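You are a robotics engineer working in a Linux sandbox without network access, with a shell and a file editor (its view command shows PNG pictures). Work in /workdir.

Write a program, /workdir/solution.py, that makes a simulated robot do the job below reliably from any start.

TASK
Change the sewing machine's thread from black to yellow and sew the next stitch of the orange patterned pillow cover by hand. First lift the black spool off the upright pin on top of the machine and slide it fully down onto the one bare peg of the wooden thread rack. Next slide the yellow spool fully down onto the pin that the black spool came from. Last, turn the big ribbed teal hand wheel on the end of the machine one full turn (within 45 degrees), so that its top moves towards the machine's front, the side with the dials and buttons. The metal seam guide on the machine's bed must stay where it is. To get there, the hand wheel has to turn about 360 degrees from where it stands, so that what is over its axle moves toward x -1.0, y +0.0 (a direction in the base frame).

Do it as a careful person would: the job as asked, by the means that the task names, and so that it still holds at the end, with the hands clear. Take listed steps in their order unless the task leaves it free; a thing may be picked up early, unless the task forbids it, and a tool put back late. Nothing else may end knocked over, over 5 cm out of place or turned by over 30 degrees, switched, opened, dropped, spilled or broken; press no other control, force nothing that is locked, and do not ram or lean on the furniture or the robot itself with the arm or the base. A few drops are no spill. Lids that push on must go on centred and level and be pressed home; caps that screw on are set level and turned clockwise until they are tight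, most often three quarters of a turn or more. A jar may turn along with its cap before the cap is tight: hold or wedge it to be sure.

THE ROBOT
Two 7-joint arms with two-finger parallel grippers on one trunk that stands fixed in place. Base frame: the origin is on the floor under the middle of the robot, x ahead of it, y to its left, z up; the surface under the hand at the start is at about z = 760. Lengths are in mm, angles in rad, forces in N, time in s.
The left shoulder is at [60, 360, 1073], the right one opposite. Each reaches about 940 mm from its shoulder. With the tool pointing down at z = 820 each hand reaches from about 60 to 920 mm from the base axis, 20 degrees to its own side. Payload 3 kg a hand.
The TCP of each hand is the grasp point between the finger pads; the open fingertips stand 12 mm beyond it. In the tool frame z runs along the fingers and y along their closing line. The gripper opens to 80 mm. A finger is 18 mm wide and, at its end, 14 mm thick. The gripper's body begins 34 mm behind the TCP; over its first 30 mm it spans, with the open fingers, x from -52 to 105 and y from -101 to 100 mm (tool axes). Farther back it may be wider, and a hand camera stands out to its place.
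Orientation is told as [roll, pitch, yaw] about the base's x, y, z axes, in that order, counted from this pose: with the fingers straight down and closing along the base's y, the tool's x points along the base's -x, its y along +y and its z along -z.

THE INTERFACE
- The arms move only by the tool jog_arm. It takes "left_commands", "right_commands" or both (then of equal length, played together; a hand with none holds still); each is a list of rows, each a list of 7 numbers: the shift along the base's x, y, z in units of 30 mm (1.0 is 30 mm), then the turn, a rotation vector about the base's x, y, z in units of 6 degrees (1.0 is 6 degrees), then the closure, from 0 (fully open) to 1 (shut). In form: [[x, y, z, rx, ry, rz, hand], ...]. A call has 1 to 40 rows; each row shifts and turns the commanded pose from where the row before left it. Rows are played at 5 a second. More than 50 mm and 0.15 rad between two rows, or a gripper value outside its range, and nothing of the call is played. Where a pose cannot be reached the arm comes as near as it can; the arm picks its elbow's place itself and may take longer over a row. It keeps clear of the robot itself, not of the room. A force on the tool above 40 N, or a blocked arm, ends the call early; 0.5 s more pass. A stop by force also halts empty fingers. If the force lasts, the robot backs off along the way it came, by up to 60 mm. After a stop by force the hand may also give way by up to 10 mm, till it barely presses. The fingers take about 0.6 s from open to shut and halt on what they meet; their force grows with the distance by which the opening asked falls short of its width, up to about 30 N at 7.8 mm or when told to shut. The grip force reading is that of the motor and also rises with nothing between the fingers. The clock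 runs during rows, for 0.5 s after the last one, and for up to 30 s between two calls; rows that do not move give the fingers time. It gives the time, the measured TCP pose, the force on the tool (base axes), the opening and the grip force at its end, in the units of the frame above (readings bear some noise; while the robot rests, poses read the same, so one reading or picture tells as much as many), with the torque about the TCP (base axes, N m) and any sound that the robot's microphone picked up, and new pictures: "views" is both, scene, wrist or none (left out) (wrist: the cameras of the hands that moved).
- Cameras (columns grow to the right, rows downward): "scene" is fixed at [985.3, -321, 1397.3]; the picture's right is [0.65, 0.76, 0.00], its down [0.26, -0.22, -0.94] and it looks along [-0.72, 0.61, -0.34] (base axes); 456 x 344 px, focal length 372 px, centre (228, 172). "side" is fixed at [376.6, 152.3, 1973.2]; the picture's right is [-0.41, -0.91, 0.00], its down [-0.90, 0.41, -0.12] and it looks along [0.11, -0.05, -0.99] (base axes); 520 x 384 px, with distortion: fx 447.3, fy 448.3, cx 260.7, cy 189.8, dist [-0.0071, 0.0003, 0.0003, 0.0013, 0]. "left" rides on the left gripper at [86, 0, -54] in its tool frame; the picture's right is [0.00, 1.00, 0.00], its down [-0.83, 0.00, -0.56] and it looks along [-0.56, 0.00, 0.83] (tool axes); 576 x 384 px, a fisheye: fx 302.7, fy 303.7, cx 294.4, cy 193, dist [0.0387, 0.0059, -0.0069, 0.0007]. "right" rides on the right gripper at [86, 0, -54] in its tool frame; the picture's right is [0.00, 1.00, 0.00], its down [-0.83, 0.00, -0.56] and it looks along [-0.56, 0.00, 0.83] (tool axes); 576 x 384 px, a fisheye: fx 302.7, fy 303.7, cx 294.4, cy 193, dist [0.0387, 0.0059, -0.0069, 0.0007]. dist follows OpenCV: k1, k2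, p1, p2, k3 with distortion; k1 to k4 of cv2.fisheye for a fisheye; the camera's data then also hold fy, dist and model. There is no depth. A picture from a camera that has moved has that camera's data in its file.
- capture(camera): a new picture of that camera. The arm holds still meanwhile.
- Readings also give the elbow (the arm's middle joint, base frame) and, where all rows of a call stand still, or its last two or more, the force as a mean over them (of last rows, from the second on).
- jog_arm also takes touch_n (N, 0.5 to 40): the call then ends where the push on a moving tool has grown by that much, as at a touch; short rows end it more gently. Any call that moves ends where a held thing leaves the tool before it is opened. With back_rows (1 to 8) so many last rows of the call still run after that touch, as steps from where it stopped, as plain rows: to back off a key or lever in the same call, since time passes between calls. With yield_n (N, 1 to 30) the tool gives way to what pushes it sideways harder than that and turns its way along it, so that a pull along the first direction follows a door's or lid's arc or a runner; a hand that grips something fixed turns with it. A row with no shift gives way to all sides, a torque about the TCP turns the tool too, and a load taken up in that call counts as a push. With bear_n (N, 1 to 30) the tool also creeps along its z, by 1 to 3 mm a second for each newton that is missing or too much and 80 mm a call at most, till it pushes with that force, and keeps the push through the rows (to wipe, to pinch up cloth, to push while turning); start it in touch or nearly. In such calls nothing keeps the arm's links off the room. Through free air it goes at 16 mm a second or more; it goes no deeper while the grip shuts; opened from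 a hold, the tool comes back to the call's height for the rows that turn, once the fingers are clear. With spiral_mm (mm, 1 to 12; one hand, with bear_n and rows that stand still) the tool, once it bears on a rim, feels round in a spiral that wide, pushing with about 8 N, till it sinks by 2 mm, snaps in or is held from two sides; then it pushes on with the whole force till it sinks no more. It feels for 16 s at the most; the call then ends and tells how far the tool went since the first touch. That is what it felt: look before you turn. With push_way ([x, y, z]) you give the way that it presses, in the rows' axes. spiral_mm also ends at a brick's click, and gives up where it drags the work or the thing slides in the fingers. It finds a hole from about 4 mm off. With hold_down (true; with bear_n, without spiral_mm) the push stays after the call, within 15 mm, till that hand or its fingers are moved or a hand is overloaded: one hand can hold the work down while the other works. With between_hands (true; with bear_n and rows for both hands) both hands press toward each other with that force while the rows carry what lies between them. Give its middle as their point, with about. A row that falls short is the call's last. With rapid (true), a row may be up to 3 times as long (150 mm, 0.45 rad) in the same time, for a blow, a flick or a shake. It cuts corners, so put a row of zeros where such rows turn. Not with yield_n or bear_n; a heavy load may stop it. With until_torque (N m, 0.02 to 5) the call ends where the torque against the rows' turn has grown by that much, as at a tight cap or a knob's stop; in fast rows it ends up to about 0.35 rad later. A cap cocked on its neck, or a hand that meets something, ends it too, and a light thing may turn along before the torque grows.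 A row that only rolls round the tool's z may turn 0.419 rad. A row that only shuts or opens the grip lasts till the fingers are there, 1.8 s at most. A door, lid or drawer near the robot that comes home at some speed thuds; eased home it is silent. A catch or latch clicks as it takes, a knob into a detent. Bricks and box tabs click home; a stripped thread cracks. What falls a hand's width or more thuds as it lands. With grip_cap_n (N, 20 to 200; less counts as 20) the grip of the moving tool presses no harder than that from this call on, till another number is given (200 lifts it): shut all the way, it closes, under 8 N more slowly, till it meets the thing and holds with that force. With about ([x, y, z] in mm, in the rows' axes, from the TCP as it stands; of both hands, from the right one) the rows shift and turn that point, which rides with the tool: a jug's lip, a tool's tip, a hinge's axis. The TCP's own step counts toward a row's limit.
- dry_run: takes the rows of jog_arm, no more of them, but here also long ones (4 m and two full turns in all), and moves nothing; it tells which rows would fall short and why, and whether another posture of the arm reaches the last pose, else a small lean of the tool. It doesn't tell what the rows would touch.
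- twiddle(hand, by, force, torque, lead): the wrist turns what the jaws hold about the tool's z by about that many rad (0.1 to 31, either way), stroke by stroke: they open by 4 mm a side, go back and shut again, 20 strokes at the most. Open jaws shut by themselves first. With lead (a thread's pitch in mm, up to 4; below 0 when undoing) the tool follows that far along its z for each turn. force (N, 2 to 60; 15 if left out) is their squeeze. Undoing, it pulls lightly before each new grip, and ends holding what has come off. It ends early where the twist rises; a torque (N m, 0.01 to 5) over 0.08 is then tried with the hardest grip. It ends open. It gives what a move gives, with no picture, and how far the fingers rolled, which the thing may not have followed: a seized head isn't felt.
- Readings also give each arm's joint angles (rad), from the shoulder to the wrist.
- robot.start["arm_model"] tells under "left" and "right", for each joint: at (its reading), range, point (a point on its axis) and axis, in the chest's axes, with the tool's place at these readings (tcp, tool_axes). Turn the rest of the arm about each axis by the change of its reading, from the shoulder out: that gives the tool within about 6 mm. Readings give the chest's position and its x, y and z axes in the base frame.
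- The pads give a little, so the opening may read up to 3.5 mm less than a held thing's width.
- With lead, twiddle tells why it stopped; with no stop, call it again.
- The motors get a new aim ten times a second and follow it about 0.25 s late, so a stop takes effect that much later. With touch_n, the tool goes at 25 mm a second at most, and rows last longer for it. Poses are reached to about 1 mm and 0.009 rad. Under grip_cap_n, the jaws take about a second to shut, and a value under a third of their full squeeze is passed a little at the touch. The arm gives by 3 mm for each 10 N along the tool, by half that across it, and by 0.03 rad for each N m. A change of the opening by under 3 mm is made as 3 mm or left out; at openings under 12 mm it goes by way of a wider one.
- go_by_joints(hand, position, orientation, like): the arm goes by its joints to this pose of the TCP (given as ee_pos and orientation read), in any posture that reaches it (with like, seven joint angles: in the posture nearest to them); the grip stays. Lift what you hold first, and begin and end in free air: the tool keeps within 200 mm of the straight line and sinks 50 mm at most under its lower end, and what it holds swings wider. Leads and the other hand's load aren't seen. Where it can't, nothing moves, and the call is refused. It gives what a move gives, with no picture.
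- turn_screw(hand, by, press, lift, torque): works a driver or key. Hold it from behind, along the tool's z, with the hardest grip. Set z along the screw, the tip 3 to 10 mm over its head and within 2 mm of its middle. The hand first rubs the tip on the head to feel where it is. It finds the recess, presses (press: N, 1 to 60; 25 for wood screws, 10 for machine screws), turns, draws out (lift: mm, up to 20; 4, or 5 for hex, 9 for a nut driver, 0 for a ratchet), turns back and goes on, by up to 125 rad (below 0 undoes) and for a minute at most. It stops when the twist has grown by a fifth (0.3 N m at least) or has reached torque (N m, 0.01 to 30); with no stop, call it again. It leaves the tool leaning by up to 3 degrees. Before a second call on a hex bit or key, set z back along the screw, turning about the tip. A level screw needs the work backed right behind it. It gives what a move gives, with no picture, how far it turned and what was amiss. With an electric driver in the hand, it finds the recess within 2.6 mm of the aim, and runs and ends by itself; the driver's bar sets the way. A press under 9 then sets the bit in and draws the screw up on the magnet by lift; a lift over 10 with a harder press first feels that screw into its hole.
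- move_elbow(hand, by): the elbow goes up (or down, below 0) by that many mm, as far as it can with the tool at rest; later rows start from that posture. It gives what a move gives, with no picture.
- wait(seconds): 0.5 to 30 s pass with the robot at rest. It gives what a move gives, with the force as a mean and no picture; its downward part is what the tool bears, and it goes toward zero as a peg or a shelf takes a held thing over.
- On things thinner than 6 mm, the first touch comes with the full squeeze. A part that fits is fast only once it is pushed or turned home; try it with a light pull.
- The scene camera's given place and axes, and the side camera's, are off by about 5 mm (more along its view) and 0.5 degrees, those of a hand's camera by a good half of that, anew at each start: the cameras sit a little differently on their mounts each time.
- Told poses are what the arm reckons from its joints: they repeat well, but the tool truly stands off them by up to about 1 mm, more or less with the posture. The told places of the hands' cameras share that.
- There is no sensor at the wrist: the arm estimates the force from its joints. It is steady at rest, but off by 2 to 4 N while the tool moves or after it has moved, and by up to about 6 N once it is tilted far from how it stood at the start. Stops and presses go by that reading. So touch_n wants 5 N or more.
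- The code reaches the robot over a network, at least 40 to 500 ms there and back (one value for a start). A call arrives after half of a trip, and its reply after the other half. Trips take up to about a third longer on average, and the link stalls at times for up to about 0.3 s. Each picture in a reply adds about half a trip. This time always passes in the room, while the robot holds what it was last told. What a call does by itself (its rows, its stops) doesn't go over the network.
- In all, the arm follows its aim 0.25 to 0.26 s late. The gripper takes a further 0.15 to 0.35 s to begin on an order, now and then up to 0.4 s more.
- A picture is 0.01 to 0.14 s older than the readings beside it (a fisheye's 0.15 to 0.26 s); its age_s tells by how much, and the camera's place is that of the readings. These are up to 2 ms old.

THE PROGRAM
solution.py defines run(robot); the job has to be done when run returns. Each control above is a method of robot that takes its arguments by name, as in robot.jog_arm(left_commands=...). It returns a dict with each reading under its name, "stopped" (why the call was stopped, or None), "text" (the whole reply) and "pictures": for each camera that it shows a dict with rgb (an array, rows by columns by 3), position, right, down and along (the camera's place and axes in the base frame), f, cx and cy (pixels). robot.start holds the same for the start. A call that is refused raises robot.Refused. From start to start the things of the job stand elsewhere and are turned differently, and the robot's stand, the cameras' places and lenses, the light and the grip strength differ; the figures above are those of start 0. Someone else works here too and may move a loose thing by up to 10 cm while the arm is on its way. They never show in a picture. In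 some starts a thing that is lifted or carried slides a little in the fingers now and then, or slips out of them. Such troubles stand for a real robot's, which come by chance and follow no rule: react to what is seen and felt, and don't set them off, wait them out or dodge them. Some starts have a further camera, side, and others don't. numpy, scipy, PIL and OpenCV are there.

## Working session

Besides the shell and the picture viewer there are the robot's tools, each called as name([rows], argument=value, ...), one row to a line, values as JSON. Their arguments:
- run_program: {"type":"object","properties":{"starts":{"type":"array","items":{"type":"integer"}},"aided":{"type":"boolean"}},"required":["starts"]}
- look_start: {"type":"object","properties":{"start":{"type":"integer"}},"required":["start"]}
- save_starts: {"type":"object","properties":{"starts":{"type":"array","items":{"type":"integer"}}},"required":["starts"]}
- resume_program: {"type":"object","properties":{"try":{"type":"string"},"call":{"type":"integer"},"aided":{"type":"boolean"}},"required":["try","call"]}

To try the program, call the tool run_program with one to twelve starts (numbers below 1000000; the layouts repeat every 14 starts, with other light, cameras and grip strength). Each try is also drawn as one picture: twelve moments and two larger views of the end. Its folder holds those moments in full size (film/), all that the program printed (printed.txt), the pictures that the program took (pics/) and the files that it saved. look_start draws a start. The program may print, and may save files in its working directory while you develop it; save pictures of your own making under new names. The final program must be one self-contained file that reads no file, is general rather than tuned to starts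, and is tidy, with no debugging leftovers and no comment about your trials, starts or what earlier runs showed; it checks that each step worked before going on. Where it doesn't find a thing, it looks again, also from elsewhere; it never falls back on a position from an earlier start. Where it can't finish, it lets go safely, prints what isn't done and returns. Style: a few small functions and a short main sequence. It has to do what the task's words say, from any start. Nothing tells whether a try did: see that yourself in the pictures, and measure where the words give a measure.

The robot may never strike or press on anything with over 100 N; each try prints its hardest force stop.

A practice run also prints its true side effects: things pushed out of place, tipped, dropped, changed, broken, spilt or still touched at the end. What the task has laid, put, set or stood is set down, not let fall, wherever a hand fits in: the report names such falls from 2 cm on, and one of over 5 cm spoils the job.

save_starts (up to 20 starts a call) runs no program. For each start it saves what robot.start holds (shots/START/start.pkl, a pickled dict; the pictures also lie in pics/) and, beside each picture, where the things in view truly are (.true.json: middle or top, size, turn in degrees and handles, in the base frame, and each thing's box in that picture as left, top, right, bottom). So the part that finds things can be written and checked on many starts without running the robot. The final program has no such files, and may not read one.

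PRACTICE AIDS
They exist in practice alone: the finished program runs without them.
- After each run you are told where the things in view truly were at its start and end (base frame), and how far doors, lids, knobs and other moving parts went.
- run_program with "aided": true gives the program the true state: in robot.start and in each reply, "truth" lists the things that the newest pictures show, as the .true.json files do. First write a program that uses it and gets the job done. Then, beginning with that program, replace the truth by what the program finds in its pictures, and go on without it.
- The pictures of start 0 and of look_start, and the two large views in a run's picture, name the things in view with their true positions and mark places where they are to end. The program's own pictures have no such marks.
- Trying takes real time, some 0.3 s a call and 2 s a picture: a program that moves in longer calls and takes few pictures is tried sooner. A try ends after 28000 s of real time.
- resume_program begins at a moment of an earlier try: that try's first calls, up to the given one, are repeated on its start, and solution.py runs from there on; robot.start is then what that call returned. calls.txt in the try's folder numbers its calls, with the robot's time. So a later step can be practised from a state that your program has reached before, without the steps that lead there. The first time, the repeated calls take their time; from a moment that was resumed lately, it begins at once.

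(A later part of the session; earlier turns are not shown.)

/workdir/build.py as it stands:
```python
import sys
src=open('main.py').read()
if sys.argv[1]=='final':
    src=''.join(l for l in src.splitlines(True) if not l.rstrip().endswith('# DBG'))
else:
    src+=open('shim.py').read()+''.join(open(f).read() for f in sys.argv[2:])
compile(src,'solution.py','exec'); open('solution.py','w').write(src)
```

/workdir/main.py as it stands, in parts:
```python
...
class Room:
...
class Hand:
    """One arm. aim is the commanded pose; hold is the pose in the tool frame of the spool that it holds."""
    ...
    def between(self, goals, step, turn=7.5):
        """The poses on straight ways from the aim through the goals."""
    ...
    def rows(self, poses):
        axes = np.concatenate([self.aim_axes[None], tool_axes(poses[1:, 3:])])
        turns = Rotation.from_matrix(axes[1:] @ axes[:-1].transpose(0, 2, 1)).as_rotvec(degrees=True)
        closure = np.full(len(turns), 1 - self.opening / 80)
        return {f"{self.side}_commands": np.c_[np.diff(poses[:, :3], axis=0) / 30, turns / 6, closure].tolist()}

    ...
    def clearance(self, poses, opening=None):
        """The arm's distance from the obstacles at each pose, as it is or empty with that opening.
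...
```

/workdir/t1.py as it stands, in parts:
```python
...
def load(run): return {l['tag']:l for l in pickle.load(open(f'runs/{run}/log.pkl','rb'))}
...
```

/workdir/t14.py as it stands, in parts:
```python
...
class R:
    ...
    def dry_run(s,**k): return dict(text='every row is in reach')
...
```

View /workdir/runs/010_start3/film.png

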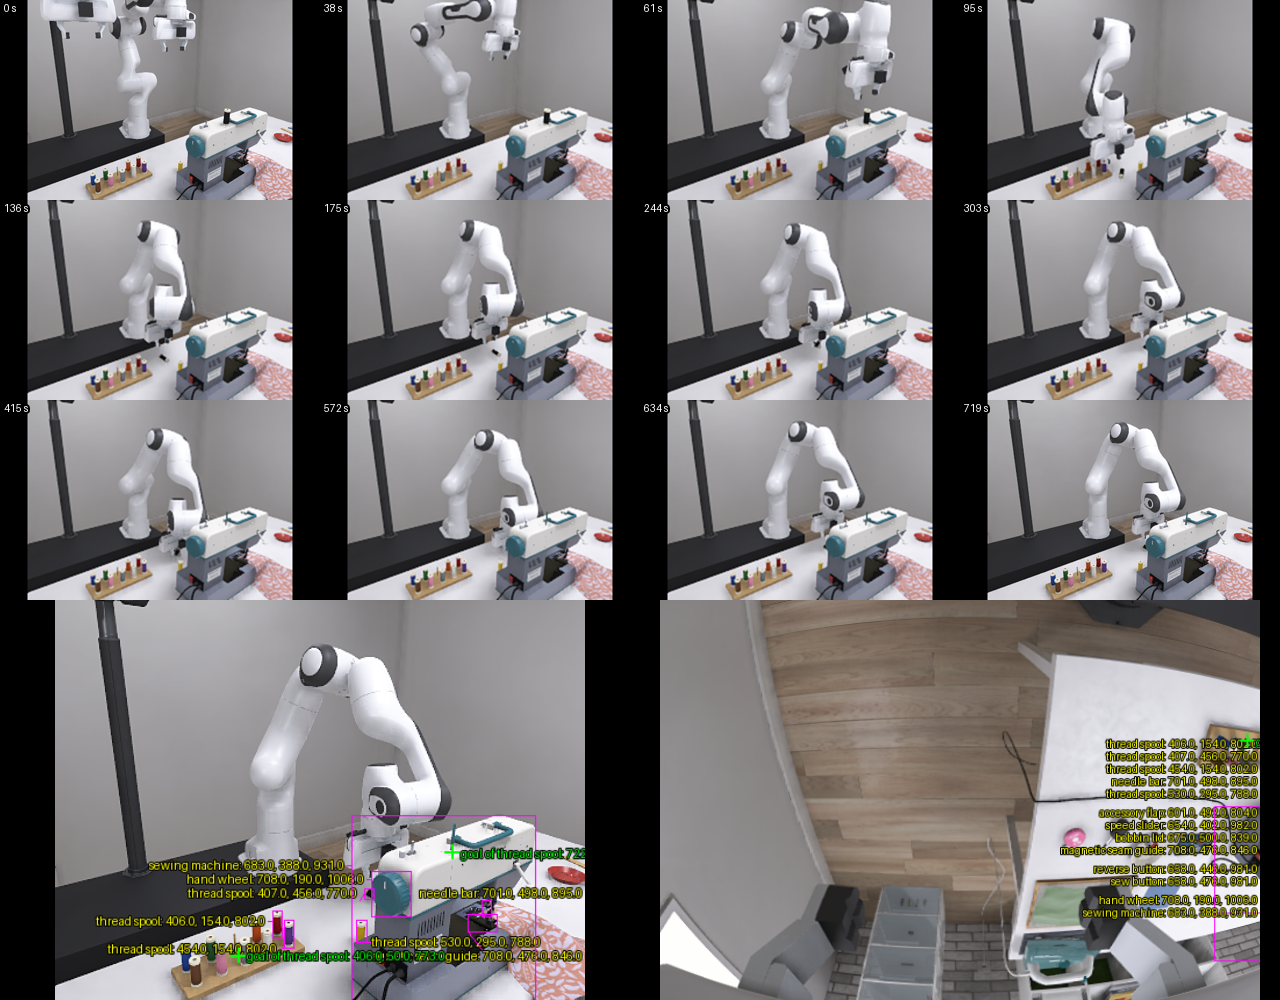

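```bash
cd /workdir && sed -n 54,150p runs/010_start3/out.txt | cut -c1-190; ls runs/010_start3; tail -5 runs/010_start3/calls.txt | cut -c1-400
```

```text
l 82.1 [403.9  48.8 941.9   0.    0.    0.8] [124.  105.9 172.3] F [0.9 0.1 0.4] w 0.0  INDUCED DROP
    TROUBLE the spool is not in the fingers
l 83.3 [ 527.9  154.7 1114.2    0.     0.     0.8] [0.3 0.3 0. ] F [ 1.8 -0.2  0.1] w 44.4  
l 85.2 [ 527.9  154.7 1174.2    0.     0.     0.8] [-0.2  0.2 -0.1] F [ 2.6 -1.2 -0.2] w 44.4  
l 86.8 [ 500.  150. 1240.    0.    0.    0.] [-0.5 -0.5 -0.1] F [ 1.2 -0.9  0.7] w 44.4  
l 88.3 [ 500.  150. 1240.    0.    0.    0.] [ 0.3  0.4 -0.2] F [ 0.3 -1.9  0.9] w 44.4 pic15 
    guesses [(0.99, [497, 211, 770, -20, 20, 0]), (0.61, [644, 535, 850, 27, 7, 0]), (0.53, [503, 208, 788, 0, 0, 28]), (0.46, [704, 244, 1064, 14, 24, 0])]
l 92.3 [490.5 211.4 853.3   0.    0.    0.9] [0.6 0.2 0.3] F [ 1.1 -1.4  0.7] w 44.4  
l 93.2 [490.5 211.4 853.3   0.    0.    0.9] [ 0.6 -0.1  0.4] F [ 1.6 -0.7  0.8] w 44.4  
l 95.0 [491.1 176.4 853.3   0.    0.    0.9] [-0.1 -0.1  0.1] F [ 0.4  0.5 -0.1] w 44.4 pic16 
l 97.0 [490.  246.4 853.3   0.    0.    0.9] [-0.1 -0.1  0. ] F [ 1.7 -0.7 -0.4] w 44.4 pic17 
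l 98.8 [490.5 211.4 853.3   0.    0.    0.9] [-0.1 -0.5 -0.1] F [0.1 0.1 0.4] w 44.4 pic18 
    see_rack None
    guesses [(0.97, [497, 217, 770, -20, 20, 0]), (0.63, [497, 208, 788, 0, 0, 28]), (0.49, [458, 142, 788, 0, 0, 28])]
    fit_spool [497.55 215.08 769.54 -20.67  18.88   0.25] 0.91 0.94 fit#3
l 106.3 [496.8 217.  845.2   0.  -20.  -67.4] [-0.3  0.5  0.3] F [ 1.9 -1.8  0.5] w 44.4  
l 107.2 [496.8 217.  845.2   0.  -20.  -67.4] [-0.2  0.  -0.9] F [ 2.  -1.4  0.7] w 44.4  
    GRASP [496.77 216.97 775.18   0.   -20.   -67.41  53.8   21.85] [0.92]
l 108.6 [496.8 217.  845.2   0.  -20.  -67.4] [-0.2  0.  -0.9] F [ 2.  -1.6  0.7] w 53.4  
l 111.2 [496.8 217.  800.2   0.  -20.  -67.4] [-0.1 -0.2 -0.5] F [0.6 0.4 1.6] w 53.4  
l 113.2 [496.8 217.1 775.2   0.  -20.  -67.4] [-0.3 -0.3 -0.4] F [ 0.7 -1.4  1.3] w 53.4  stopped in row 7 (left hand): the force on the tool passed its limit a
l 114.9 [496.5 216.8 774.8   0.  -20.  -67.4] [ 0.  -0.1  0.1] F [ 1.1 -1.3  1.3] w 19.4  
l 116.0 [496.5 216.8 780.8   0.  -20.  -67.4] [ 0.1 -0.3 -0.4] F [-0.4 -2.  -1.4] w 19.4  
l 118.2 [496.5 216.8 820.8   0.  -20.  -67.4] [ 0.1 -0.3 -0.1] F [ 2.7 -1.9  0.5] w 19.4 pic19 
l 121.3 [405.8 295.7 820.7   0.  -20.    0.9] [-0.7 -0.2  0.1] F [ 1.7 -1.2 -0.9] w 19.4  
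l 122.8 [405.8 295.7 820.7   0.  -20.    0.9] [ 0.9 -0.1 -0.2] F [ 1.4  0.6 -1.2] w 19.4 pic20 
    fit_spool [409.29 294.96 816.47 -27.99  -0.46  -0.42] 0.63 0.83 fit#4
    fit_spool [409.9  295.03 817.86 -28.    -0.06   0.15] 0.50 0.39 fit#5
    fit_spool [409.28 294.96 816.47 -27.99  -0.46  -0.41] 0.63 0.83 fit#6
    fit_spool [409.29 294.96 816.47 -27.99  -0.46  -0.42] 0.63 0.83 fit#7
    fit_spool [409.39 294.96 816.43 -27.99  -0.44  -0.47] 0.63 0.80 fit#8
    fit_spool [405.84 294.94 816.91 -27.99  -0.46  -0.33] 0.60 0.77 fit#9
    fit_spool [407.61 294.28 803.2  -27.96  -1.51   0.12] 0.02 -0.26 fit#10
    fit_spool [400.45 295.09 803.91 -27.99  -0.77   0.12] 0.05 0.00 fit#11
    fit_spool [408.13 293.58 800.74 -27.97   1.25   0.13] 0.04 0.21 fit#12
    fit_spool [409.74 300.46 807.28 -27.8    3.31   0.13] 0.11 0.22 fit#13
    fit_spool [413.01 313.04 805.82 -27.3    6.2    0.23] 0.12 0.30 fit#14
    fit_spool [407.79 294.89 791.68 -27.97  -1.37   0.13] 0.05 -0.32 fit#15
    fit_spool [408.81 294.94 791.4  -27.95  -1.64   0.13] 0.05 -0.27 fit#16
    fit_spool [408.62 296.21 785.45 -28.    -0.35   0.13] 0.03 -0.25 fit#17
    fit_spool [408.64 295.62 782.15 -28.    -0.34   0.13] 0.00 0.00 fit#18
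    HOLD [-1.03 -0.67  4.68 26.41 -0.12 -9.29] 0.63
l 126.4 [405.8 295.7 782.5   0.  -20.    0.9] [ 0.5  0.1 -0.2] F [ 0.6 -1.5  1. ] w 19.4  
l 128.1 [405.8 295.7 773.5   0.  -20.    0.9] [ 0.6 -0.6  1.1] F [ 1.3 -0.8  5.2] w 19.4  
l 129.7 [405.8 295.7 773.5   0.  -20.    0.9] [ 0.3 -0.9  0.9] F [ 1.  -1.5  4. ] w 43.2  
l 131.7 [405.8 295.7 843.5   0.  -20.    0.9] [ 0.7 -0.1  0.4] F [ 0.5 -1.3  1.5] w 43.4  
l 135.8 [402.6 294.4 853.5   0.    0.    0.9] [ 0.1 -0.4 -0. ] F [ 0.8 -0.5  0.2] w 43.4  
l 136.8 [402.6 294.4 853.5   0.    0.    0.9] [0.4 0.  0.1] F [ 1.  -0.4  0.2] w 43.4  
l 138.4 [403.2 259.4 853.5   0.    0.    0.9] [0.5 0.1 0.4] F [0.8 0.5 0.5] w 43.4 pic21 
l 140.2 [402.  329.3 853.5   0.    0.    0.9] [0.3 0.3 0.2] F [ 1.6 -1.8 -0.2] w 43.4 pic22 
l 141.8 [402.6 294.4 853.5   0.    0.    0.9] [-0.1  0.1 -0. ] F [ 2.3  0.2 -0.7] w 43.4 pic23 
    see_rack None
    guesses [(1.0, [412, 294, 770, 28, 0, 0]), (0.67, [406, 294, 788, 0, 0, 28])]
    fit_spool [410.2  293.92 769.65  28.     0.44  -0.14] 0.87 0.99 fit#19
l 146.8 [410.2 293.9 845.7   0.    0.    0.9] [ 0.   0.5 -0.7] F [0.6 0.2 1.5] w 43.4  
l 147.8 [410.2 293.9 845.7   0.    0.    0.9] [ 0.7 -0.3  0.4] F [0.2 0.7 0.5] w 43.4  
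    GRASP [410.2  293.92 775.65   0.     0.     0.91  43.8   17.17] [3.75]
l 149.0 [410.2 293.9 845.7   0.    0.    0.9] [ 0.6 -0.3  0.3] F [0.3 0.8 0.6] w 43.4  
l 151.6 [410.2 293.9 800.7   0.    0.    0.9] [ 0.6 -0.2  0.9] F [ 1.8 -0.2 -0.4] w 43.4  
l 153.5 [409.6 294.1 775.7   0.    0.    0.9] [ 0.3 -0.3  0.2] F [1.4 0.  0.9] w 43.4  
l 155.1 [409.6 294.1 775.7   0.    0.    0.9] [ 0.2 -0.3  0.3] F [1.3 0.  0.9] w 19.2  
l 156.3 [409.6 294.1 781.7   0.    0.    0.9] [ 0.4 -0.7  0.2] F [ 2.7 -1.  -1.2] w 19.2  
l 158.1 [409.6 294.1 801.7   0.    0.    0.9] [ 0.2 -0.4  0.3] F [ 1.1  0.9 -0.3] w 19.2 pic24 
l 159.7 [405.9 375.7 821.6   0.    0.    0.9] [ 0.3 -0.5  0.5] F [ 1.6 -1.8 -0.8] w 19.2  
l 161.3 [405.9 375.7 821.6   0.    0.    0.9] [ 0.1 -0.2  0.6] F [ 1.4 -2.   0. ] w 19.2 pic25 
    fit_spool [406.   374.45 816.85 -27.99  -0.8   -0.01] 0.75 0.78 fit#20
    fit_spool [407.52 375.15 818.61 -28.     0.51   0.06] 0.41 0.37 fit#21
    fit_spool [406.   374.45 816.85 -27.99  -0.8   -0.  ] 0.75 0.78 fit#22
    fit_spool [406.   374.45 816.85 -27.99  -0.8   -0.01] 0.75 0.78 fit#23
    fit_spool [406.   374.45 816.85 -27.99  -0.8   -0.01] 0.75 0.78 fit#24
    fit_spool [393.71 374.6  819.97 -27.98  -0.97   0.16] 0.16 0.40 fit#25
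    fit_spool [392.98 374.59 819.82 -27.98  -1.03   0.14] 0.17 0.21 fit#26
    fit_spool [387.59 374.37 819.57 -27.97  -1.38   0.09] 0.17 0.31 fit#27
    fit_spool [395.01 375.73 809.5  -27.88  -2.6    0.11] 0.13 0.15 fit#28
    fit_spool [402.81 376.6  800.21 -27.82  -3.21   0.12] 0.10 0.16 fit#29
    fit_spool [403.51 376.63 799.42 -27.79  -3.39   0.13] 0.10 0.16 fit#30
    fit_spool [405.35 378.03 793.15 -27.96  -1.48   0.14] 0.09 -0.10 fit#31
    fit_spool [400.28 379.54 791.91 -27.98   0.99   0.15] 0.14 -0.16 fit#32
    fit_spool [403.29 375.52 784.98 -28.     0.15   0.14] 0.05 -0.35 fit#33
    fit_spool [404.77 375.57 783.58 -27.99  -0.63   0.14] 0.06 -0.35 fit#34
    HOLD [ 0.01 -1.05  5.35 28.   -0.29  0.06] 0.75
l 165.4 [405.9 375.7 783.1   0.    0.    0.9] [0.2 0.1 0.2] F [0.9 0.1 1.1] w 19.2  
l 167.2 [405.9 375.7 774.1   0.    0.    0.9] [-0.  -0.3  2.1] F [ 0.2 -0.4  7.4] w 19.2  
l 169.2 [405.9 375.7 774.1   0.    0.    0.9] [-0.  -0.4  2.1] F [ 1.7 -0.3  1.5] w 43.2  
l 171.1 [405.9 375.7 844.1   0.    0.    0.9] [-0.3 -0.   0.8] F [ 1.5 -0.2 -1. ] w 43.2  
l 172.6 [399.5 374.2 853.8   0.    0.    0.9] [0.3 0.6 0.2] F [ 1.8 -0.5 -0.8] w 43.2  
l 173.7 [399.5 374.2 853.8   0.    0.    0.9] [-0.2 -0.1  0.1] F [ 1.3  0.6 -0.5] w 43.2  
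l 175.2 [400.1 339.2 853.8   0.    0.    0.9] [-0.7 -0.5 -0. ] F [1.7 0.4 0.6] w 43.2 pic26 
l 177.1 [398.9 409.2 853.8   0.    0.    0.9] [-0.8 -0.2  0.2] F [ 1.  -1.9  0. ] w 43.2 pic27 
l 178.7 [399.5 374.2 853.8   0.    0.    0.9] [-0.4 -0.1  0.3] F [ 0.2  1.3 -1.4] w 43.2 pic28 
    see_rack None
    guesses [(1.0, [409, 374, 770, 28, 0, 0]), (0.68, [403, 374, 788, 0, 0, 28])]
    fit_spool [406.28 374.3  770.29  27.99   0.78  -0.21] 0.84 1.00 fit#35
l 188.9 [406.3 374.3 846.3   0.    0.    1.6] [-0.5 -0.8 -0.1] F [ 0.8 -0.7 -0.3] w 43.2  
l 189.9 [406.3 374.3 846.3   0.    0.    1.6] [-0.1  0.1 -0.1] F [ 0.7 -0.7 -0.5] w 43.2  
    GRASP [406.28 374.3  776.29   0.     0.     1.59  43.8   17.18] [4.39]
l 191.1 [406.3 374.3 846.3   0.    0.    1.6] [-0.1  0.1 -0.1] F [ 0.7 -0.7 -0.5] w 43.2  
calls.txt
film
film.png
fits.pkl
log.pkl
out.txt
pics
printed.txt
solution.py
973 717.1 s dry_run
974 717.2 s dry_run
975 717.3 s dry_run
976 718.1 s jog_arm
977 719.1 s jog_arm
```

```bash
cd /workdir && awk '$2>138 && $2<150' runs/010_start3/calls.txt | cut -c1-200; awk '$2>176 && $2<190' runs/010_start3/calls.txt | cut -c1-200 | wc -l; tail -8 runs/010_start3/out.txt | cut -c1-200; python - <<'E'
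import pickle
s=pickle.load(open('shots/3/start.pkl','rb'))
m=s['arm_model']['left']
print(type(m))
print(m if not isinstance(m,dict) else {k:v for k,v in m.items()})
E
```

```text
83 138.4 s jog_arm
84 140.2 s jog_arm
85 141.8 s jog_arm
86 145.9 s dry_run
87 146.8 s jog_arm
88 147.8 s jog_arm
89 149.0 s jog_arm
49
    HOLD [ 0.64 -0.67  5.9  28.   -0.38 -0.14] 0.74
l 710.4 [405.2 455.7 784.2   0.    0.    0.9] [0.  0.1 0. ] F [2.  0.  1.1] w 19.2  
l 712.2 [405.2 455.7 775.2   0.    0.    0.9] [ 0.6 -0.3  0.9] F [2.5 0.4 1.5] w 19.2  
l 713.8 [405.2 455.7 775.2   0.    0.    0.9] [ 0.8 -0.3  0.1] F [ 1.9  0.1 -0.2] w 43.2  
l 715.8 [405.2 455.7 845.2   0.    0.    0.9] [ 0.  -0.7  0.3] F [ 0.6 -0.1 -1.8] w 43.2  
r 718.1 [ 300. -600. 1250.    0.    0.    0.] [ 0.4  0.6 -0.2] F [-0.9 -0.2  1.9] w 80.1  
r 719.1 [ 300. -600. 1250.    0.    0.    0.] [-0.1 -0.5 -0.1] F [-0.6 -0.7  2. ] w 80.1  
    real 5979.69 cpu 145.65
<class 'dict'>
{'at': [0.01815, -0.51051, 0.06789, 1.9977, 0.03403, 1.65405, 0.08081], 'range': [[-2.86234, 2.86234], [-1.72788, 1.72788], [-2.86234, 2.86234], [0.10472, 3.03687], [-2.86234, 2.86234], [-0.57596, 3.12414], [-3.64774, 2.07694]], 'point': [[60.0, 360.0, 0.0], [60.0, 360.0, 0.0], [-94.4, 362.8, 275.7], [-22.7, 355.9, 315.9], [351.8, 323.1, 429.8], [351.8, 323.1, 429.8], [439.4, 316.0, 322.8]], 'axis': [[0.0, 0.0, -1.0], [0.0181, 0.9998, 0.0], [0.4886, -0.0089, -0.8725], [0.0772, 0.9965, 0.0331], [-0.9934, 0.0797, -0.0826], [0.08, 0.9968, -0.0008], [0.0006, 0.0008, 1.0]], 'slides': [False, False, False, False, False, False, False], 'tcp': [439.4, 315.9, 222.8], 'tool_axes': [[-1.0, -0.0007, 0.0006], [-0.0007, 1.0, -0.0008], [-0.0006, -0.0008, -1.0]]}
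```

```bash
cd /workdir && for s in 6 10 12; do echo == $s; grep -n -E "GRASP|TROUBLE|INDUCED|DROP|HOLD|force|stopp|ENTRY|SEAT|guesses" runs/010_start$s/out.txt | cut -c1-200 | head -60; done
```

```text
== 6
1:    DROP PLAN {'black spool': 465.0588435545312, 'yellow spool': 594.7849797394706}
4:    guesses [(0.97, [720, 273, 1082, 0, 0, 28]), (0.88, [720, 270, 1064, -27, 7, 0]), (0.75, [666, 810, 1064, -27, 7, 0]), (0.7, [972, 153, 784, -14, 24, 0])]
24:    guesses [(0.76, [498, 393, 788, 0, 0, 28]), (0.52, [492, 387, 770, 20, 20, 0])]
31:    guesses [(1.0, [495, 393, 788, 0, 0, 28]), (0.75, [501, 393, 770, 28, 0, 0])]
39:    guesses [(0.97, [720, 273, 1082, 0, 0, 28]), (0.75, [714, 273, 1064, -27, 7, 0])]
44:    GRASP [ 721.4   271.87 1091.76    0.      0.      0.     44.     -7.33] [11.6]
52:    HOLD [ -0.11   0.51  10.09   0.12   0.05 -28.  ] 1.00
54:l 104.3 [403.1  -0.  941.7   0.    0.   -0.2] [ -0.3   0.2 229.5] F [ 0.   0.6 -0.2] w 0.0  INDUCED DROP
55:    TROUBLE the spool is not in the fingers
60:    guesses []
63:    guesses [(0.67, [414, 9, 802, 0, 0, 28]), (0.57, [417, 6, 788, 0, 0, 28]), (0.57, [657, 393, 850, 28, 0, 0]), (0.51, [657, 492, 850, 28, 0, 0])]
70:    guesses [(1.0, [420, 9, 788, 0, 0, 28]), (1.0, [414, 12, 802, 0, 0, 28]), (0.75, [414, 9, 770, 28, 0, 0]), (0.73, [408, 12, 784, 28, 0, 0])]
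74:    GRASP [412.49  10.64 812.28   0.     0.    45.    44.    -5.08] [0.01]
96:    HOLD [  0.25   0.93   9.17   0.19  -0.1  -28.  ] 0.79
116:    HOLD [  0.95   0.2    8.82   0.26  -0.11 -28.  ] 0.79
134:    HOLD [  0.69   0.26   8.96   0.32  -0.08 -28.  ] 0.78
156:    HOLD [  0.73   0.34   8.45   0.35  -0.04 -28.  ] 0.80
162:    ENTRY [0. 0. 0.] [ 0.32 -0.11  2.64]
183:    HOLD [  0.99   0.1    8.68   0.37   0.   -28.  ] 0.80
184:l 201.1 [406.    0.3 808.4  -0.1   0.7  -0.2] [-0.2 -0.4  2.1] F [-0.7 -0.5  0.2] w 19.7  stopped in row 10 (left hand): the force on the tool changed by as muc
201:    HOLD [  0.86   0.16   8.72   0.4   -0.02 -28.  ] 0.77
202:    SEAT [-0.35 -0.21  0.07]
211:    guesses [(1.0, [414, -3, 788, 0, 0, 28]), (1.0, [405, 0, 802, 0, 0, 28]), (0.77, [417, 0, 770, 27, 7, 0]), (0.75, [399, 0, 784, 28, 0, 0])]
219:    guesses [(1.0, [495, 393, 788, 0, 0, 28]), (0.75, [489, 393, 770, 28, 0, 0])]
223:    GRASP [495.24 392.87 798.16   0.     0.     0.    44.    -7.33] [11.6]
231:    HOLD [  0.6    0.11   9.46   0.09   0.1  -28.  ] 0.88
236:    HOLD [  0.75   0.02   9.6    0.1    0.04 -28.  ] 0.86
239:l 266.8 [ 722.2  306.8 1171.4    0.1    0.2    0. ] [-0.5 -0.3  0.5] F [ 0.  -1.4  0. ] w 0.0  INDUCED DROP
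240:    TROUBLE the spool is not in the fingers
245:    guesses []
248:    guesses []
251:    guesses []
254:    guesses []
257:    guesses []
260:    guesses []
263:    guesses []
266:    guesses []
== 10
1:    DROP PLAN {'black spool': 482.16774268800776, 'yellow spool': 1000000000.0}
4:    guesses [(0.95, [671, 267, 1082, 0, 0, 28]), (0.82, [671, 267, 1064, -27, 7, 0]), (0.63, [899, 216, 770, 27, 7, 0]), (0.62, [887, 216, 784, -20, 20, 0])]
24:    guesses [(0.89, [482, 434, 788, 0, 0, 28]), (0.64, [485, 437, 770, 20, 20, 0])]
31:    guesses [(1.0, [482, 434, 788, 0, 0, 28]), (0.75, [488, 434, 770, 28, 0, 0])]
39:    guesses [(1.0, [671, 273, 1082, 0, 0, 28]), (0.75, [665, 270, 1064, 27, 7, 0])]
44:    GRASP [ 672.46  271.26 1090.96    0.      0.      0.16   44.     -7.33] [11.6]
52:    HOLD [ -0.05  -0.17   9.33   0.04  -0.04 -28.  ] 0.87
54:l 86.4 [353.8  -0.8 941.7   0.    0.    0. ] [ -0.7   0.1 228.5] F [-1.8  1.6  0.7] w 0.0  INDUCED DROP
55:    TROUBLE the spool is not in the fingers
60:    guesses [(0.49, [704, -60, 770, 0, 28, 0]), (0.47, [704, -39, 770, 0, 28, 0])]
67:    guesses [(0.61, [692, -21, 770, 0, 28, 0]), (0.61, [692, -24, 770, 0, 28, 0]), (0.6, [695, -57, 770, 0, 28, 0]), (0.51, [644, -60, 770, -7, 27, 0])]
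73:    guesses [(0.62, [597, 377, 850, 14, 24, 0]), (0.52, [597, 488, 850, 27, 7, 0]), (0.46, [588, -286, 770, 0, 28, 0])]
80:    guesses []
84:    guesses []
91:    guesses [(0.58, [603, 437, 850, -27, 7, 0])]
96:    guesses []
103:    guesses [(0.69, [585, -286, 770, -7, 27, 0])]
108:    guesses [(0.83, [600, 496, 868, 0, 0, 28]), (0.72, [606, 496, 850, 28, 0, 0]), (0.54, [612, 439, 850, 0, 28, 0])]
115:    guesses [(0.48, [645, 559, 770, 7, 27, 0]), (0.45, [612, 442, 868, 0, 0, 28])]
121:    guesses [(0.53, [606, 400, 868, 0, 0, 28])]
128:    guesses []
132:    guesses [(0.75, [608, 506, 850, 28, 0, 0]), (0.73, [155, 512, 770, 28, 0, 0]), (0.62, [605, 506, 868, 0, 0, 28])]
139:    guesses []
143:    guesses [(0.69, [990, 1167, 770, 14, 24, 0]), (0.57, [975, 1161, 788, 0, 0, 28]), (0.48, [606, 399, 850, 14, 24, 0])]
150:    guesses [(0.54, [597, 385, 850, 7, 27, 0])]
159:    guesses []
== 12
1:    DROP PLAN {'black spool': 1000000000.0, 'yellow spool': 212.1463580319419}
4:    guesses [(1.0, [670, 272, 1082, 0, 0, 28]), (0.79, [676, 275, 1064, -24, 14, 0]), (0.68, [886, 212, 850, 27, 7, 0]), (0.66, [646, 446, 784, -20, 20, 0])]
24:    guesses [(0.74, [475, 297, 788, 0, 0, 28]), (0.49, [481, 303, 771, 20, 20, 0])]
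31:    guesses [(1.0, [475, 297, 788, 0, 0, 28]), (0.75, [469, 297, 771, 28, 0, 0])]
39:    guesses [(0.79, [676, 272, 1065, -27, 7, 0]), (0.74, [673, 272, 1082, 0, 0, 28])]
45:    GRASP [ 671.34  272.08 1091.35    0.      0.      0.08   44.     -7.33] [11.6]
53:    HOLD [  1.21   0.96   8.6   -0.05   0.04 -28.  ] 0.93
59:    HOLD [  1.13   0.62   9.02  -0.02   0.08 -28.  ] 0.91
63:    HOLD [  1.31   0.7    8.81  -0.01   0.06 -28.  ] 0.93
71:    HOLD [  1.23   0.76   8.92  -0.02   0.08 -28.  ] 0.90
77:    ENTRY [0. 0. 0.] [0.28 0.13 1.99]
84:    HOLD [  1.14   0.99   8.83  -0.03   0.05 -28.  ] 0.94
88:    HOLD [  0.79   0.71   9.06   0.04   0.01 -28.  ] 0.88
89:    SEAT [ 0.28 -0.22  0.14]
98:    guesses [(0.91, [364, 1, 788, 0, 0, 28]), (0.82, [358, -2, 802, 0, 0, 28]), (0.76, [370, 1, 771, -27, 7, 0]), (0.75, [349, 1, 785, 28, 0, 0])]
106:    guesses [(1.0, [475, 298, 788, 0, 0, 28]), (0.75, [469, 298, 771, 28, 0, 0])]
110:    GRASP [474.93 298.09 798.19   0.     0.     0.08  44.    -7.33] [11.6]
118:    HOLD [ -0.57   0.65   9.63   0.     0.05 -28.  ] 0.87
120:l 167.5 [ 670.8  271.4 1171.     0.1    0.     0.1] [-196.9   26.6  -95.6] F [1.  0.4 0.6] w 0.0  INDUCED DROP
121:    TROUBLE the spool is not in the fingers
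126:    guesses [(1.0, [419, 257, 771, 27, 7, 0]), (0.83, [431, 257, 788, 0, 0, 28])]
133:    guesses [(1.0, [419, 257, 771, 27, 7, 0]), (0.65, [413, 260, 788, 0, 0, 28])]
137:    GRASP [402.69 255.28 775.43   0.   -20.     8.16  43.8    4.23] [0.78]
161:    HOLD [-19.23   1.07  12.65  26.47   0.02  -9.13] 0.74
173:    guesses [(1.0, [390, 250, 788, 0, 0, 28]), (0.75, [396, 250, 771, 28, 0, 0])]
177:    GRASP [389.43 251.81 798.34   0.     0.     0.08  44.    -7.33] [11.6]
185:    HOLD [  0.46   0.7    8.84  -0.12   0.15 -28.  ] 0.85
204:    HOLD [  0.34   0.86   8.54  -0.1    0.13 -28.  ] 0.81
212:    HOLD [  0.35   0.7    8.72  -0.09   0.12 -28.  ] 0.88
218:    ENTRY [0. 0. 0.] [-0.04  0.2   2.23]
225:    HOLD [  0.33   0.82   8.62  -0.09   0.11 -28.  ] 0.89
229:    HOLD [  0.58   0.41   8.61  -0.16   0.09 -28.  ] 0.89
230:    SEAT [-0.35  0.1   1.03]
239:    guesses [(1.0, [671, 272, 1082, 0, 0, 28]), (0.75, [677, 272, 1065, 28, 0, 0])]
```

```bash
cd /workdir; ls runs; for d in runs/00[3-9]*; do f=$d/out.txt; [ -f $f ] || f=$d/printed.txt; n=$(grep -n -E "left the tool|held thing|not in the fingers" $f | head -3 | cut -c1-190); [ -n "$n" ] && echo "== $d" && echo "$n"; done
```

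```text
002_start0
003_start0
004_start0
005_start0
006_start1
006_start2
006_start4
006_start7
007_start0
008_start101
008_start102
008_start103
008_start104
008_start105
008_start106
008_start107
008_start108
008_start109
008_start110
008_start111
008_start113
009_start1
009_start10
009_start11
009_start12
009_start2
009_start3
009_start4
009_start5
009_start6
009_start7
009_start8
009_start9
010_start10
010_start12
010_start3
010_start6
== runs/006_start1
45:yel_lift [-0.5 -0.6 -3.1] t 99.7 p [530.5 199.4 896.9] F [-2.8 -1.5 -0.1] M [ 0.2  -0.4   0.09] w 0.0 18.8 stopped in row 10 (left hand): the held thing left the tool; the commanded pose 
== runs/006_start4
19:black_carry [49.2 42.8 -0.1] t 54.0 p [ 405.2   42.8 1179.9] F [ 0.6  0.4 -0.1] M [-0.03  0.27  0.01] w 0.0 24.4 stopped in row 11 (left hand): the held thing left the tool; the commanded
== runs/007_start0
33:l 58.8 [ 623.7  323.3 1162.5    0.     0.     0.5] [ -2.   -0.5 -16.6] F [-1.6  1.6 -1.2] w 0.0 pic13 stopped in row 6 (left hand): the held thing left the tool; the comman
34:    TROUBLE the spool is not in the fingers
== runs/009_start1
57:    TROUBLE the spool is not in the fingers
107:    TROUBLE the spool is not in the fingers
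128:l 172.8 [482.3 218.4 850.6  -0.1  69.8  90. ] [ 0.   0.4 28.4] F [-4.2 -2.2  0.7] w 0.0  stopped in row 29 (left hand): the held thing left the tool; the comma
== runs/009_start10
58:    TROUBLE the spool is not in the fingers
== runs/009_start11
43:    TROUBLE the spool is not in the fingers
== runs/009_start12
180:    TROUBLE the spool is not in the fingers
223:l 249.4 [430.6 252.4 823.4   0.    0.  -26. ] [-0.2  0.  -0.1] F [-0.5 -0.7 -0.5] w 44.5  stopped in row 2 (left hand): the held thing left the tool; the comman
395:l 529.0 [430.6 252.4 786.4   0.    0.  -21.5] [ 2.8 -0.7  5.4] F [ 0.7  0.1 -0.7] w 0.0  stopped in row 5 (left hand): the held thing left the tool; the comman
== runs/009_start2
216:    TROUBLE the spool is not in the fingers
== runs/009_start3
39:l 57.9 [ 722.7  320.8 1162.     0.     0.     0.5] [ -0.4   0.7 -21.2] F [ 0.  -0.6 -0.3] w 0.0 pic10 stopped in row 5 (left hand): the held thing left the tool; the comman
40:    TROUBLE the spool is not in the fingers
116:    TROUBLE the spool is not in the fingers
== runs/009_start4
43:    TROUBLE the spool is not in the fingers
176:l 197.6 [ 670.7  271.  1173.4   -0.2   -0.    -0.4] [-181.8   34.4 -169.4] F [-1.5  0.8 -0.3] w 0.0  stopped in row 6 (left hand): the held thing left the tool; the comman
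177:    TROUBLE the spool is not in the fingers
== runs/009_start5
43:    TROUBLE the spool is not in the fingers
== runs/009_start6
43:    TROUBLE the spool is not in the fingers
== runs/009_start7
65:    TROUBLE the spool is not in the fingers
== runs/009_start8
54:    TROUBLE the spool is not in the fingers
== runs/009_start9
48:    TROUBLE the spool is not in the fingers
219:    TROUBLE the spool is not in the fingers
```

```bash
cd /workdir; echo == 007_0; sed -n 28,60p runs/007_start0/out.txt | grep -v "fit_spool.* 0\.[0-4]" | cut -c1-170; echo == 009_3; sed -n 34,60p runs/009_start3/out.txt | cut -c1-170;  echo == 009_4; sed -n 170,200p runs/009_start4/out.txt | cut -c1-170
```

```text
== 007_0
l 52.8 [ 623.7  323.3 1092.5    0.     0.     0.5] [-2.  -0.6  0.2] F [ 0.1  1.  -0.5] w 43.9  
l 54.3 [ 623.7  323.3 1092.5    0.     0.     0.5] [-2.  -0.7  0.4] F [ 0.   1.  -0.4] w 43.9 pic12 
l 56.0 [ 623.7  323.3 1092.5    0.     0.     0.5] [-2.  -0.6  0.3] F [ 0.1  0.9 -0.4] w 21.3  
l 57.2 [ 623.7  323.3 1098.5    0.     0.     0.5] [-1.6 -0.8  0.8] F [-0.4  0.2 -0.2] w 21.3  
l 58.8 [ 623.7  323.3 1162.5    0.     0.     0.5] [ -2.   -0.5 -16.6] F [-1.6  1.6 -1.2] w 0.0 pic13 stopped in row 6 (left hand): the held thing left the tool; the comm
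    TROUBLE the spool is not in the fingers
l 60.1 [ 621.7  322.8 1145.9    0.     0.     0.5] [-0.1 -0.1 -0.1] F [-1.5  1.6 -1.2] w 43.4  
l 62.1 [ 621.7  322.8 1205.9    0.     0.     0.5] [-0.7 -0.3 -0.1] F [ 0.4  0.3 -1.4] w 43.4  
l 64.6 [ 500.  440. 1240.    0.    0.    0.] [ 0.  -0.2 -0.4] F [0.2 0.5 0. ] w 43.4 pic14 
    guesses [(1.0, [622, 322, 1064, -24, 14, 0]), (1.0, [622, 322, 1082, 0, 0, 28]), (0.65, [940, 139, 770, 14, 24, 0]), (0.65, [940, 139, 770, 14, 24, 0]), (0.57, [559, 
l 67.7 [ 615.9  321.6 1147.3    0.     0.     0.5] [ 0.2 -0.5 -1. ] F [-1.7 -0.4 -0.6] w 43.4  
l 69.5 [ 616.2  286.6 1147.3    0.     0.     0.5] [-0.1 -0.1 -0.4] F [-0.3  0.5 -1.7] w 43.4 pic15 
l 71.5 [ 615.6  356.6 1147.3    0.     0.     0.5] [-0.   0.2 -0.1] F [ 0.4 -1.3 -2.4] w 43.4 pic16 
l 73.4 [ 615.9  321.6 1147.3    0.     0.     0.5] [-0.  -0.4 -0.2] F [ 0.2  1.  -0.2] w 43.4 pic17 
    guesses [(1.0, [622, 322, 1082, 0, 0, 28]), (0.75, [616, 322, 1064, 28, 0, 0])]
    heading -0.25 0.29
l 75.1 [ 615.9  321.6 1147.3    0.     0.     0.5] [-0.  -0.4 -0.2] F [ 0.2  1.  -0.2] w 43.4  
l 76.2 [ 622.2  322.8 1151.9    0.     0.     0.1] [-0.3  0.5 -0.6] F [ 0.8  0.1 -0.9] w 43.4  
l 77.7 [ 622.2  322.8 1116.9    0.     0.     0.1] [-0.2  0.2 -0.7] F [ 0.7 -1.1 -0.1] w 43.4  
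l 79.3 [ 622.5  322.7 1091.9    0.     0.     0.1] [-0.1 -0.1 -0.2] F [-0.6  0.7 -2.6] w 43.4  
l 80.7 [ 622.5  322.7 1091.9    0.     0.     0.1] [ 0.  -0.1 -0.2] F [-0.4  0.7 -2.6] w 43.4 pic18 
l 82.9 [ 622.5  322.7 1091.9    0.     0.     0.1] [ 0.  -0.1 -0.2] F [-0.6  0.7 -2.6] w 21.3  
l 84.2 [ 622.5  322.7 1097.9    0.     0.     0.1] [-0.4  0.  -0.2] F [ 0.8  0.9 -0.6] w 21.3  
l 87.0 [ 622.5  322.7 1161.9    0.     0.     0.1] [ 0.  -0.2 -0.4] F [ 0.1  0.3 -2. ] w 21.3 pic19 
    HOLD [  0.15   0.5    9.59  -0.1    0.01 -28.  ] 0.99
l 91.7 [304.5  50.3 941.9   0.    0.    0.1] [-0.3  0.5 -0. ] F [ 1.5  1.2 -2. ] w 21.3 pic20 
    see_rack (array([330.67,  50.44, 829.92]), np.float64(0.0477940118944814), array([ True,  True, False,  True,  True,  True,  True, False,  True,  True]))
    HOLD [  0.16   0.39   9.74  -0.13   0.01 -28.  ] 0.98
== 009_3
l 52.2 [ 722.7  320.8 1092.     0.     0.     0.5] [-0.5  0.9  0.7] F [0.9 0.9 1.2] w 44.0  
l 53.6 [ 722.7  320.8 1092.     0.     0.     0.5] [-0.4  0.7  0.8] F [0.8 0.8 1.2] w 44.0 pic9 
    fit_spool [ 722.15  321.28 1082.29   -0.13    0.08   28.  ] 1.00 1.00 fit#1
l 55.3 [ 722.7  320.8 1092.     0.     0.     0.5] [-0.4  0.7  0.8] F [1.2 0.7 1.2] w 21.4  
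l 56.5 [ 722.7  320.8 1098.     0.     0.     0.5] [-0.3  0.9  1. ] F [ 0.3  0.  -0.1] w 21.4  
l 57.9 [ 722.7  320.8 1162.     0.     0.     0.5] [ -0.4   0.7 -21.2] F [ 0.  -0.6 -0.3] w 0.0 pic10 stopped in row 5 (left hand): the held thing left the tool; the comm
    TROUBLE the spool is not in the fingers
l 59.1 [ 722.3  321.5 1140.8    0.     0.     0.5] [ 0.1 -0.2 -0.2] F [ 0.  -0.5 -0.7] w 44.0  
l 61.1 [ 722.3  321.5 1200.8    0.     0.     0.5] [-0.6 -0.2 -0.9] F [ 2.2 -1.  -1.8] w 44.0  
l 63.6 [ 500.  440. 1240.    0.    0.    0.] [-0.5 -0.1  0.1] F [0.7 0.5 0.7] w 44.0  
l 65.2 [ 500.  440. 1240.    0.    0.    0.] [-0.2 -0.2 -0.1] F [0.5 0.9 0.5] w 44.0 pic11 
    guesses [(0.52, [649, 504, 851, 0, 28, 0]), (0.49, [706, 348, 1065, -14, 24, 0]), (0.47, [649, 438, 851, 14, 24, 0]), (0.45, [661, 489, 868, 0, 0, 28]), (0.45, [655, 
l 68.3 [582.4 503.9 950.1   0.  -20.    0.5] [0.4 0.5 0. ] F [ 0.6 -0.5  0.3] w 44.0  
l 69.3 [582.4 503.9 950.1   0.  -20.    0.5] [ 0.6 -0.1 -0.5] F [ 0.9 -0.6  0. ] w 44.0  
l 70.9 [582.7 468.9 950.1   0.  -20.    0.5] [ 0.2 -0.2  0.4] F [ 1.9 -1.9  0.1] w 44.0 pic12 
l 72.9 [582.1 538.9 950.1   0.  -20.    0.5] [ 0.3 -0.9 -0.3] F [ 1.5 -1.2  0.4] w 44.0 pic13 
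l 74.7 [582.4 503.9 950.1   0.  -20.    0.5] [ 0.1 -0.4  0.2] F [ 1.1 -1.4  1.6] w 44.0 pic14 
    guesses [(0.5, [652, 483, 868, 0, 0, 28]), (0.48, [655, 507, 851, 0, 28, 0]), (0.33, [655, 531, 851, 0, 28, 0]), (0.25, [592, 438, 771, -14, 24, 0]), (0.24, [595, 522
    fit_spool [659.14 481.43 860.    -0.09  -0.04  28.  ] 0.24 0.01 fit#2
    fit_spool [642.91 509.85 855.57  -0.45  28.     0.01] 0.46 0.00 fit#3
    fit_spool [667.95 500.93 838.41   5.79  27.39   0.01] 0.27 0.13 fit#4
l 77.8 [582.4 437.9 950.1   0.  -20.    0.5] [ 0.  -0.6 -0.5] F [1.6 0.2 1. ] w 44.0  
l 78.7 [582.4 437.9 950.1   0.  -20.    0.5] [0.4 0.  0.6] F [1.6 0.1 0.6] w 44.0  
l 80.3 [582.7 402.9 950.1   0.  -20.    0.5] [0.3 0.1 0.4] F [ 1.8 -0.8 -0.2] w 44.0 pic15 
l 82.1 [582.1 472.9 950.1   0.  -20.    0.5] [0.  0.3 0.7] F [ 1.9 -2.4 -0.3] w 44.0 pic16 
l 83.8 [582.4 437.9 950.1   0.  -20.    0.5] [-0.2  0.4 -0.1] F [-0.5  0.4  0. ] w 44.0 pic17 
    guesses [(0.41, [652, 462, 868, 0, 0, 28]), (0.36, [601, 399, 788, 0, 0, 28]), (0.33, [595, 390, 771, 14, 24, 0]), (0.3, [592, 408, 771, -14, 24, 0]), (0.27, [592, 44
== 009_4
    fit_spool [463.2  311.48 789.1   -0.06   0.04  28.  ] 0.98 1.00 fit#56
l 192.0 [462.5 310.7 799.1   0.    0.   -0.4] [0.1 0.2 0.6] F [-1.   0.5  0.7] w 21.1  
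l 193.3 [462.5 310.7 805.1   0.    0.   -0.4] [0.  0.6 0.2] F [-0.8 -0.5 -0.2] w 21.1  
l 195.3 [462.5 310.7 825.1   0.    0.   -0.4] [0.1 0.5 0.4] F [-1.2  0.1  0. ] w 21.1 pic33 
    fit_spool [462.81 311.22 815.     0.06  -0.08  28.  ] 0.92 1.00 fit#57
    HOLD [ -0.23   0.02  10.5   -0.    -0.08 -28.  ] 0.92
l 197.6 [ 670.7  271.  1173.4   -0.2   -0.    -0.4] [-181.8   34.4 -169.4] F [-1.5  0.8 -0.3] w 0.0  stopped in row 6 (left hand): the held thing left the tool; the comma
    TROUBLE the spool is not in the fingers
l 198.9 [ 488.9  305.4 1004.    -0.    -0.    -0.4] [-0.1  0.4 -0.3] F [-0.6 -0.1  0.5] w 44.2  
l 201.1 [ 488.9  305.4 1064.    -0.    -0.    -0.4] [-0.6  0.1  0.1] F [-0.4  0.7  0. ] w 44.2  
l 204.1 [ 330.  440. 1240.    0.   10.    0.] [-0.9  0.4  0.6] F [-0.2  0.4  0.4] w 44.2  
l 205.8 [ 330.  440. 1240.    0.   10.    0.] [ 0.3 -0.5 -0.7] F [-0.7  1.3  0.2] w 44.2 pic34 
    guesses [(0.89, [451, 262, 771, 14, 24, 0]), (0.64, [448, 250, 788, 0, 0, 28])]
l 210.2 [444.8 262.5 853.7   0.    0.   -0.4] [ 0.  -1.2 -0.4] F [-1.5  0.8 -0.5] w 44.2  
l 211.4 [444.8 262.5 853.7   0.    0.   -0.4] [ 0.   0.3 -0.2] F [-1.8  0.8 -0.8] w 44.2  
l 213.3 [444.6 227.5 853.7   0.    0.   -0.4] [-0.3  0.2  0.2] F [ 0.1  0.2 -0.1] w 44.2 pic35 
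l 215.6 [445.  297.5 853.7   0.    0.   -0.4] [-0.   0.3  0.1] F [-1.1 -0.3  0. ] w 44.2 pic36 
l 217.6 [444.8 262.5 853.7   0.    0.   -0.4] [-0.3 -0.2  0.4] F [-0.2  0.2  0.4] w 44.2 pic37 
    guesses [(1.0, [451, 262, 771, 14, 24, 0]), (0.55, [448, 271, 788, 0, 0, 28])]
    fit_spool [452.22 263.64 770.12  12.51  25.05  -0.21] 0.74 1.00 fit#58
l 219.9 [444.8 262.5 853.7   0.    0.   -0.4] [-0.3 -0.2  0.4] F [-0.1  0.2  0.5] w 44.2  
l 223.7 [444.2 247.6 835.8   0.  -20.   63.5] [0.4 1.1 0.1] F [-1.3 -0.5 -0.6] w 44.2  
l 224.8 [444.2 247.6 835.8   0.  -20.   63.5] [-0.2  0.1 -0.2] F [-1.7 -0.3 -0.8] w 44.2  
l 226.4 [444.2 247.6 800.8   0.  -20.   63.5] [ 0.4 -0.5 -0.4] F [-1.   0.5 -0.3] w 44.2  
l 228.1 [443.8 248.1 775.8   0.  -20.   63.5] [-0.3 -0.4 -0.1] F [-1.  -0.1  0.1] w 44.2  
l 229.8 [443.8 248.1 775.8   0.  -20.   63.5] [-0.3 -0.3 -0.1] F [-0.9 -0.1  0.2] w 19.0  
l 231.2 [443.8 248.1 781.8   0.  -20.   63.5] [-0.4 -0.4  0. ] F [-0.8  0.  -1.6] w 19.0  
l 232.8 [443.8 248.1 811.8   0.  -20.   63.5] [ 0.1 -0.4 -0.3] F [-1.3  0.5 -0.7] w 19.0  
l 238.5 [430.8 258.  851.5  -0.   69.5  90. ] [-0.2 -1.  -0.3] F [-2.  -0.5  3. ] w 19.0  
l 239.6 [430.8 258.  851.5  -0.   69.5  90. ] [ 0.7 -0.5 -0.3] F [-1.6  0.1  2.3] w 19.0  
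l 241.3 [430.8 258.  851.5  -0.   69.5  90. ] [ 0.7 -0.5 -0.3] F [-1.6  0.1  2.3] w 19.0 pic38 
```

```bash
cd /workdir && awk '$2>174 && $2<183' runs/010_start3/calls.txt | head -8; cat > probe.py <<'E'


def run(robot):
    np.set_printoptions(precision=2, suppress=True, linewidth=200)
    room = Room(); room.pin.seat = np.array([722, 322, 1054.]); room.rack = np.array([430, 50, 830.])
    h = Hand(robot, "left", room); h.opening = 43
    print('keys', [k for k in robot.start if 'left' in k]); print(h.aim, robot.start.get('left_joint angles'), robot.start.get('left_elbow'))
    def dry(*goals):
        goals = [np.array(g, float) for g in goals]
        poses = h.between(goals, 150.0, 30.0)
        print(goals, h.clearance(np.array(goals)), '->', robot.dry_run(**h.rows(poses[:41]))['text'][:600])
    dry([300, 600, 1250, 0, 0, 0])
    dry([400, 374, 1250, 0, 0, 0], [300, 600, 1250, 0, 0, 0])
    dry([400, 374, 1000, 0, 0, 0])
    dry([424, 374, 846, 0, -20, -178])
    dry([424, 374, 846, 0, 0, -178])
    dry([424, 374, 846, 0, 0, -120])
    dry([388, 374, 846, 0, -20, 2])
    dry([388, 374, 800, 0, -20, 2])
    dry([406, 374, 846, 0, -20, 90])
    dry([406, 374, 846, 0, -20, -90])
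    dry([406, 374, 846, 0, 70, 90])
    dry([406, 374, 846, 0, 70, -90])
    dry([406, 374, 846, 0, 70, -180])
    dry([406, 374, 846, 0, 70, 0])
E
python build.py dev probe.py
```

```text
105 175.2 s jog_arm
106 177.1 s jog_arm
107 178.7 s jog_arm
```

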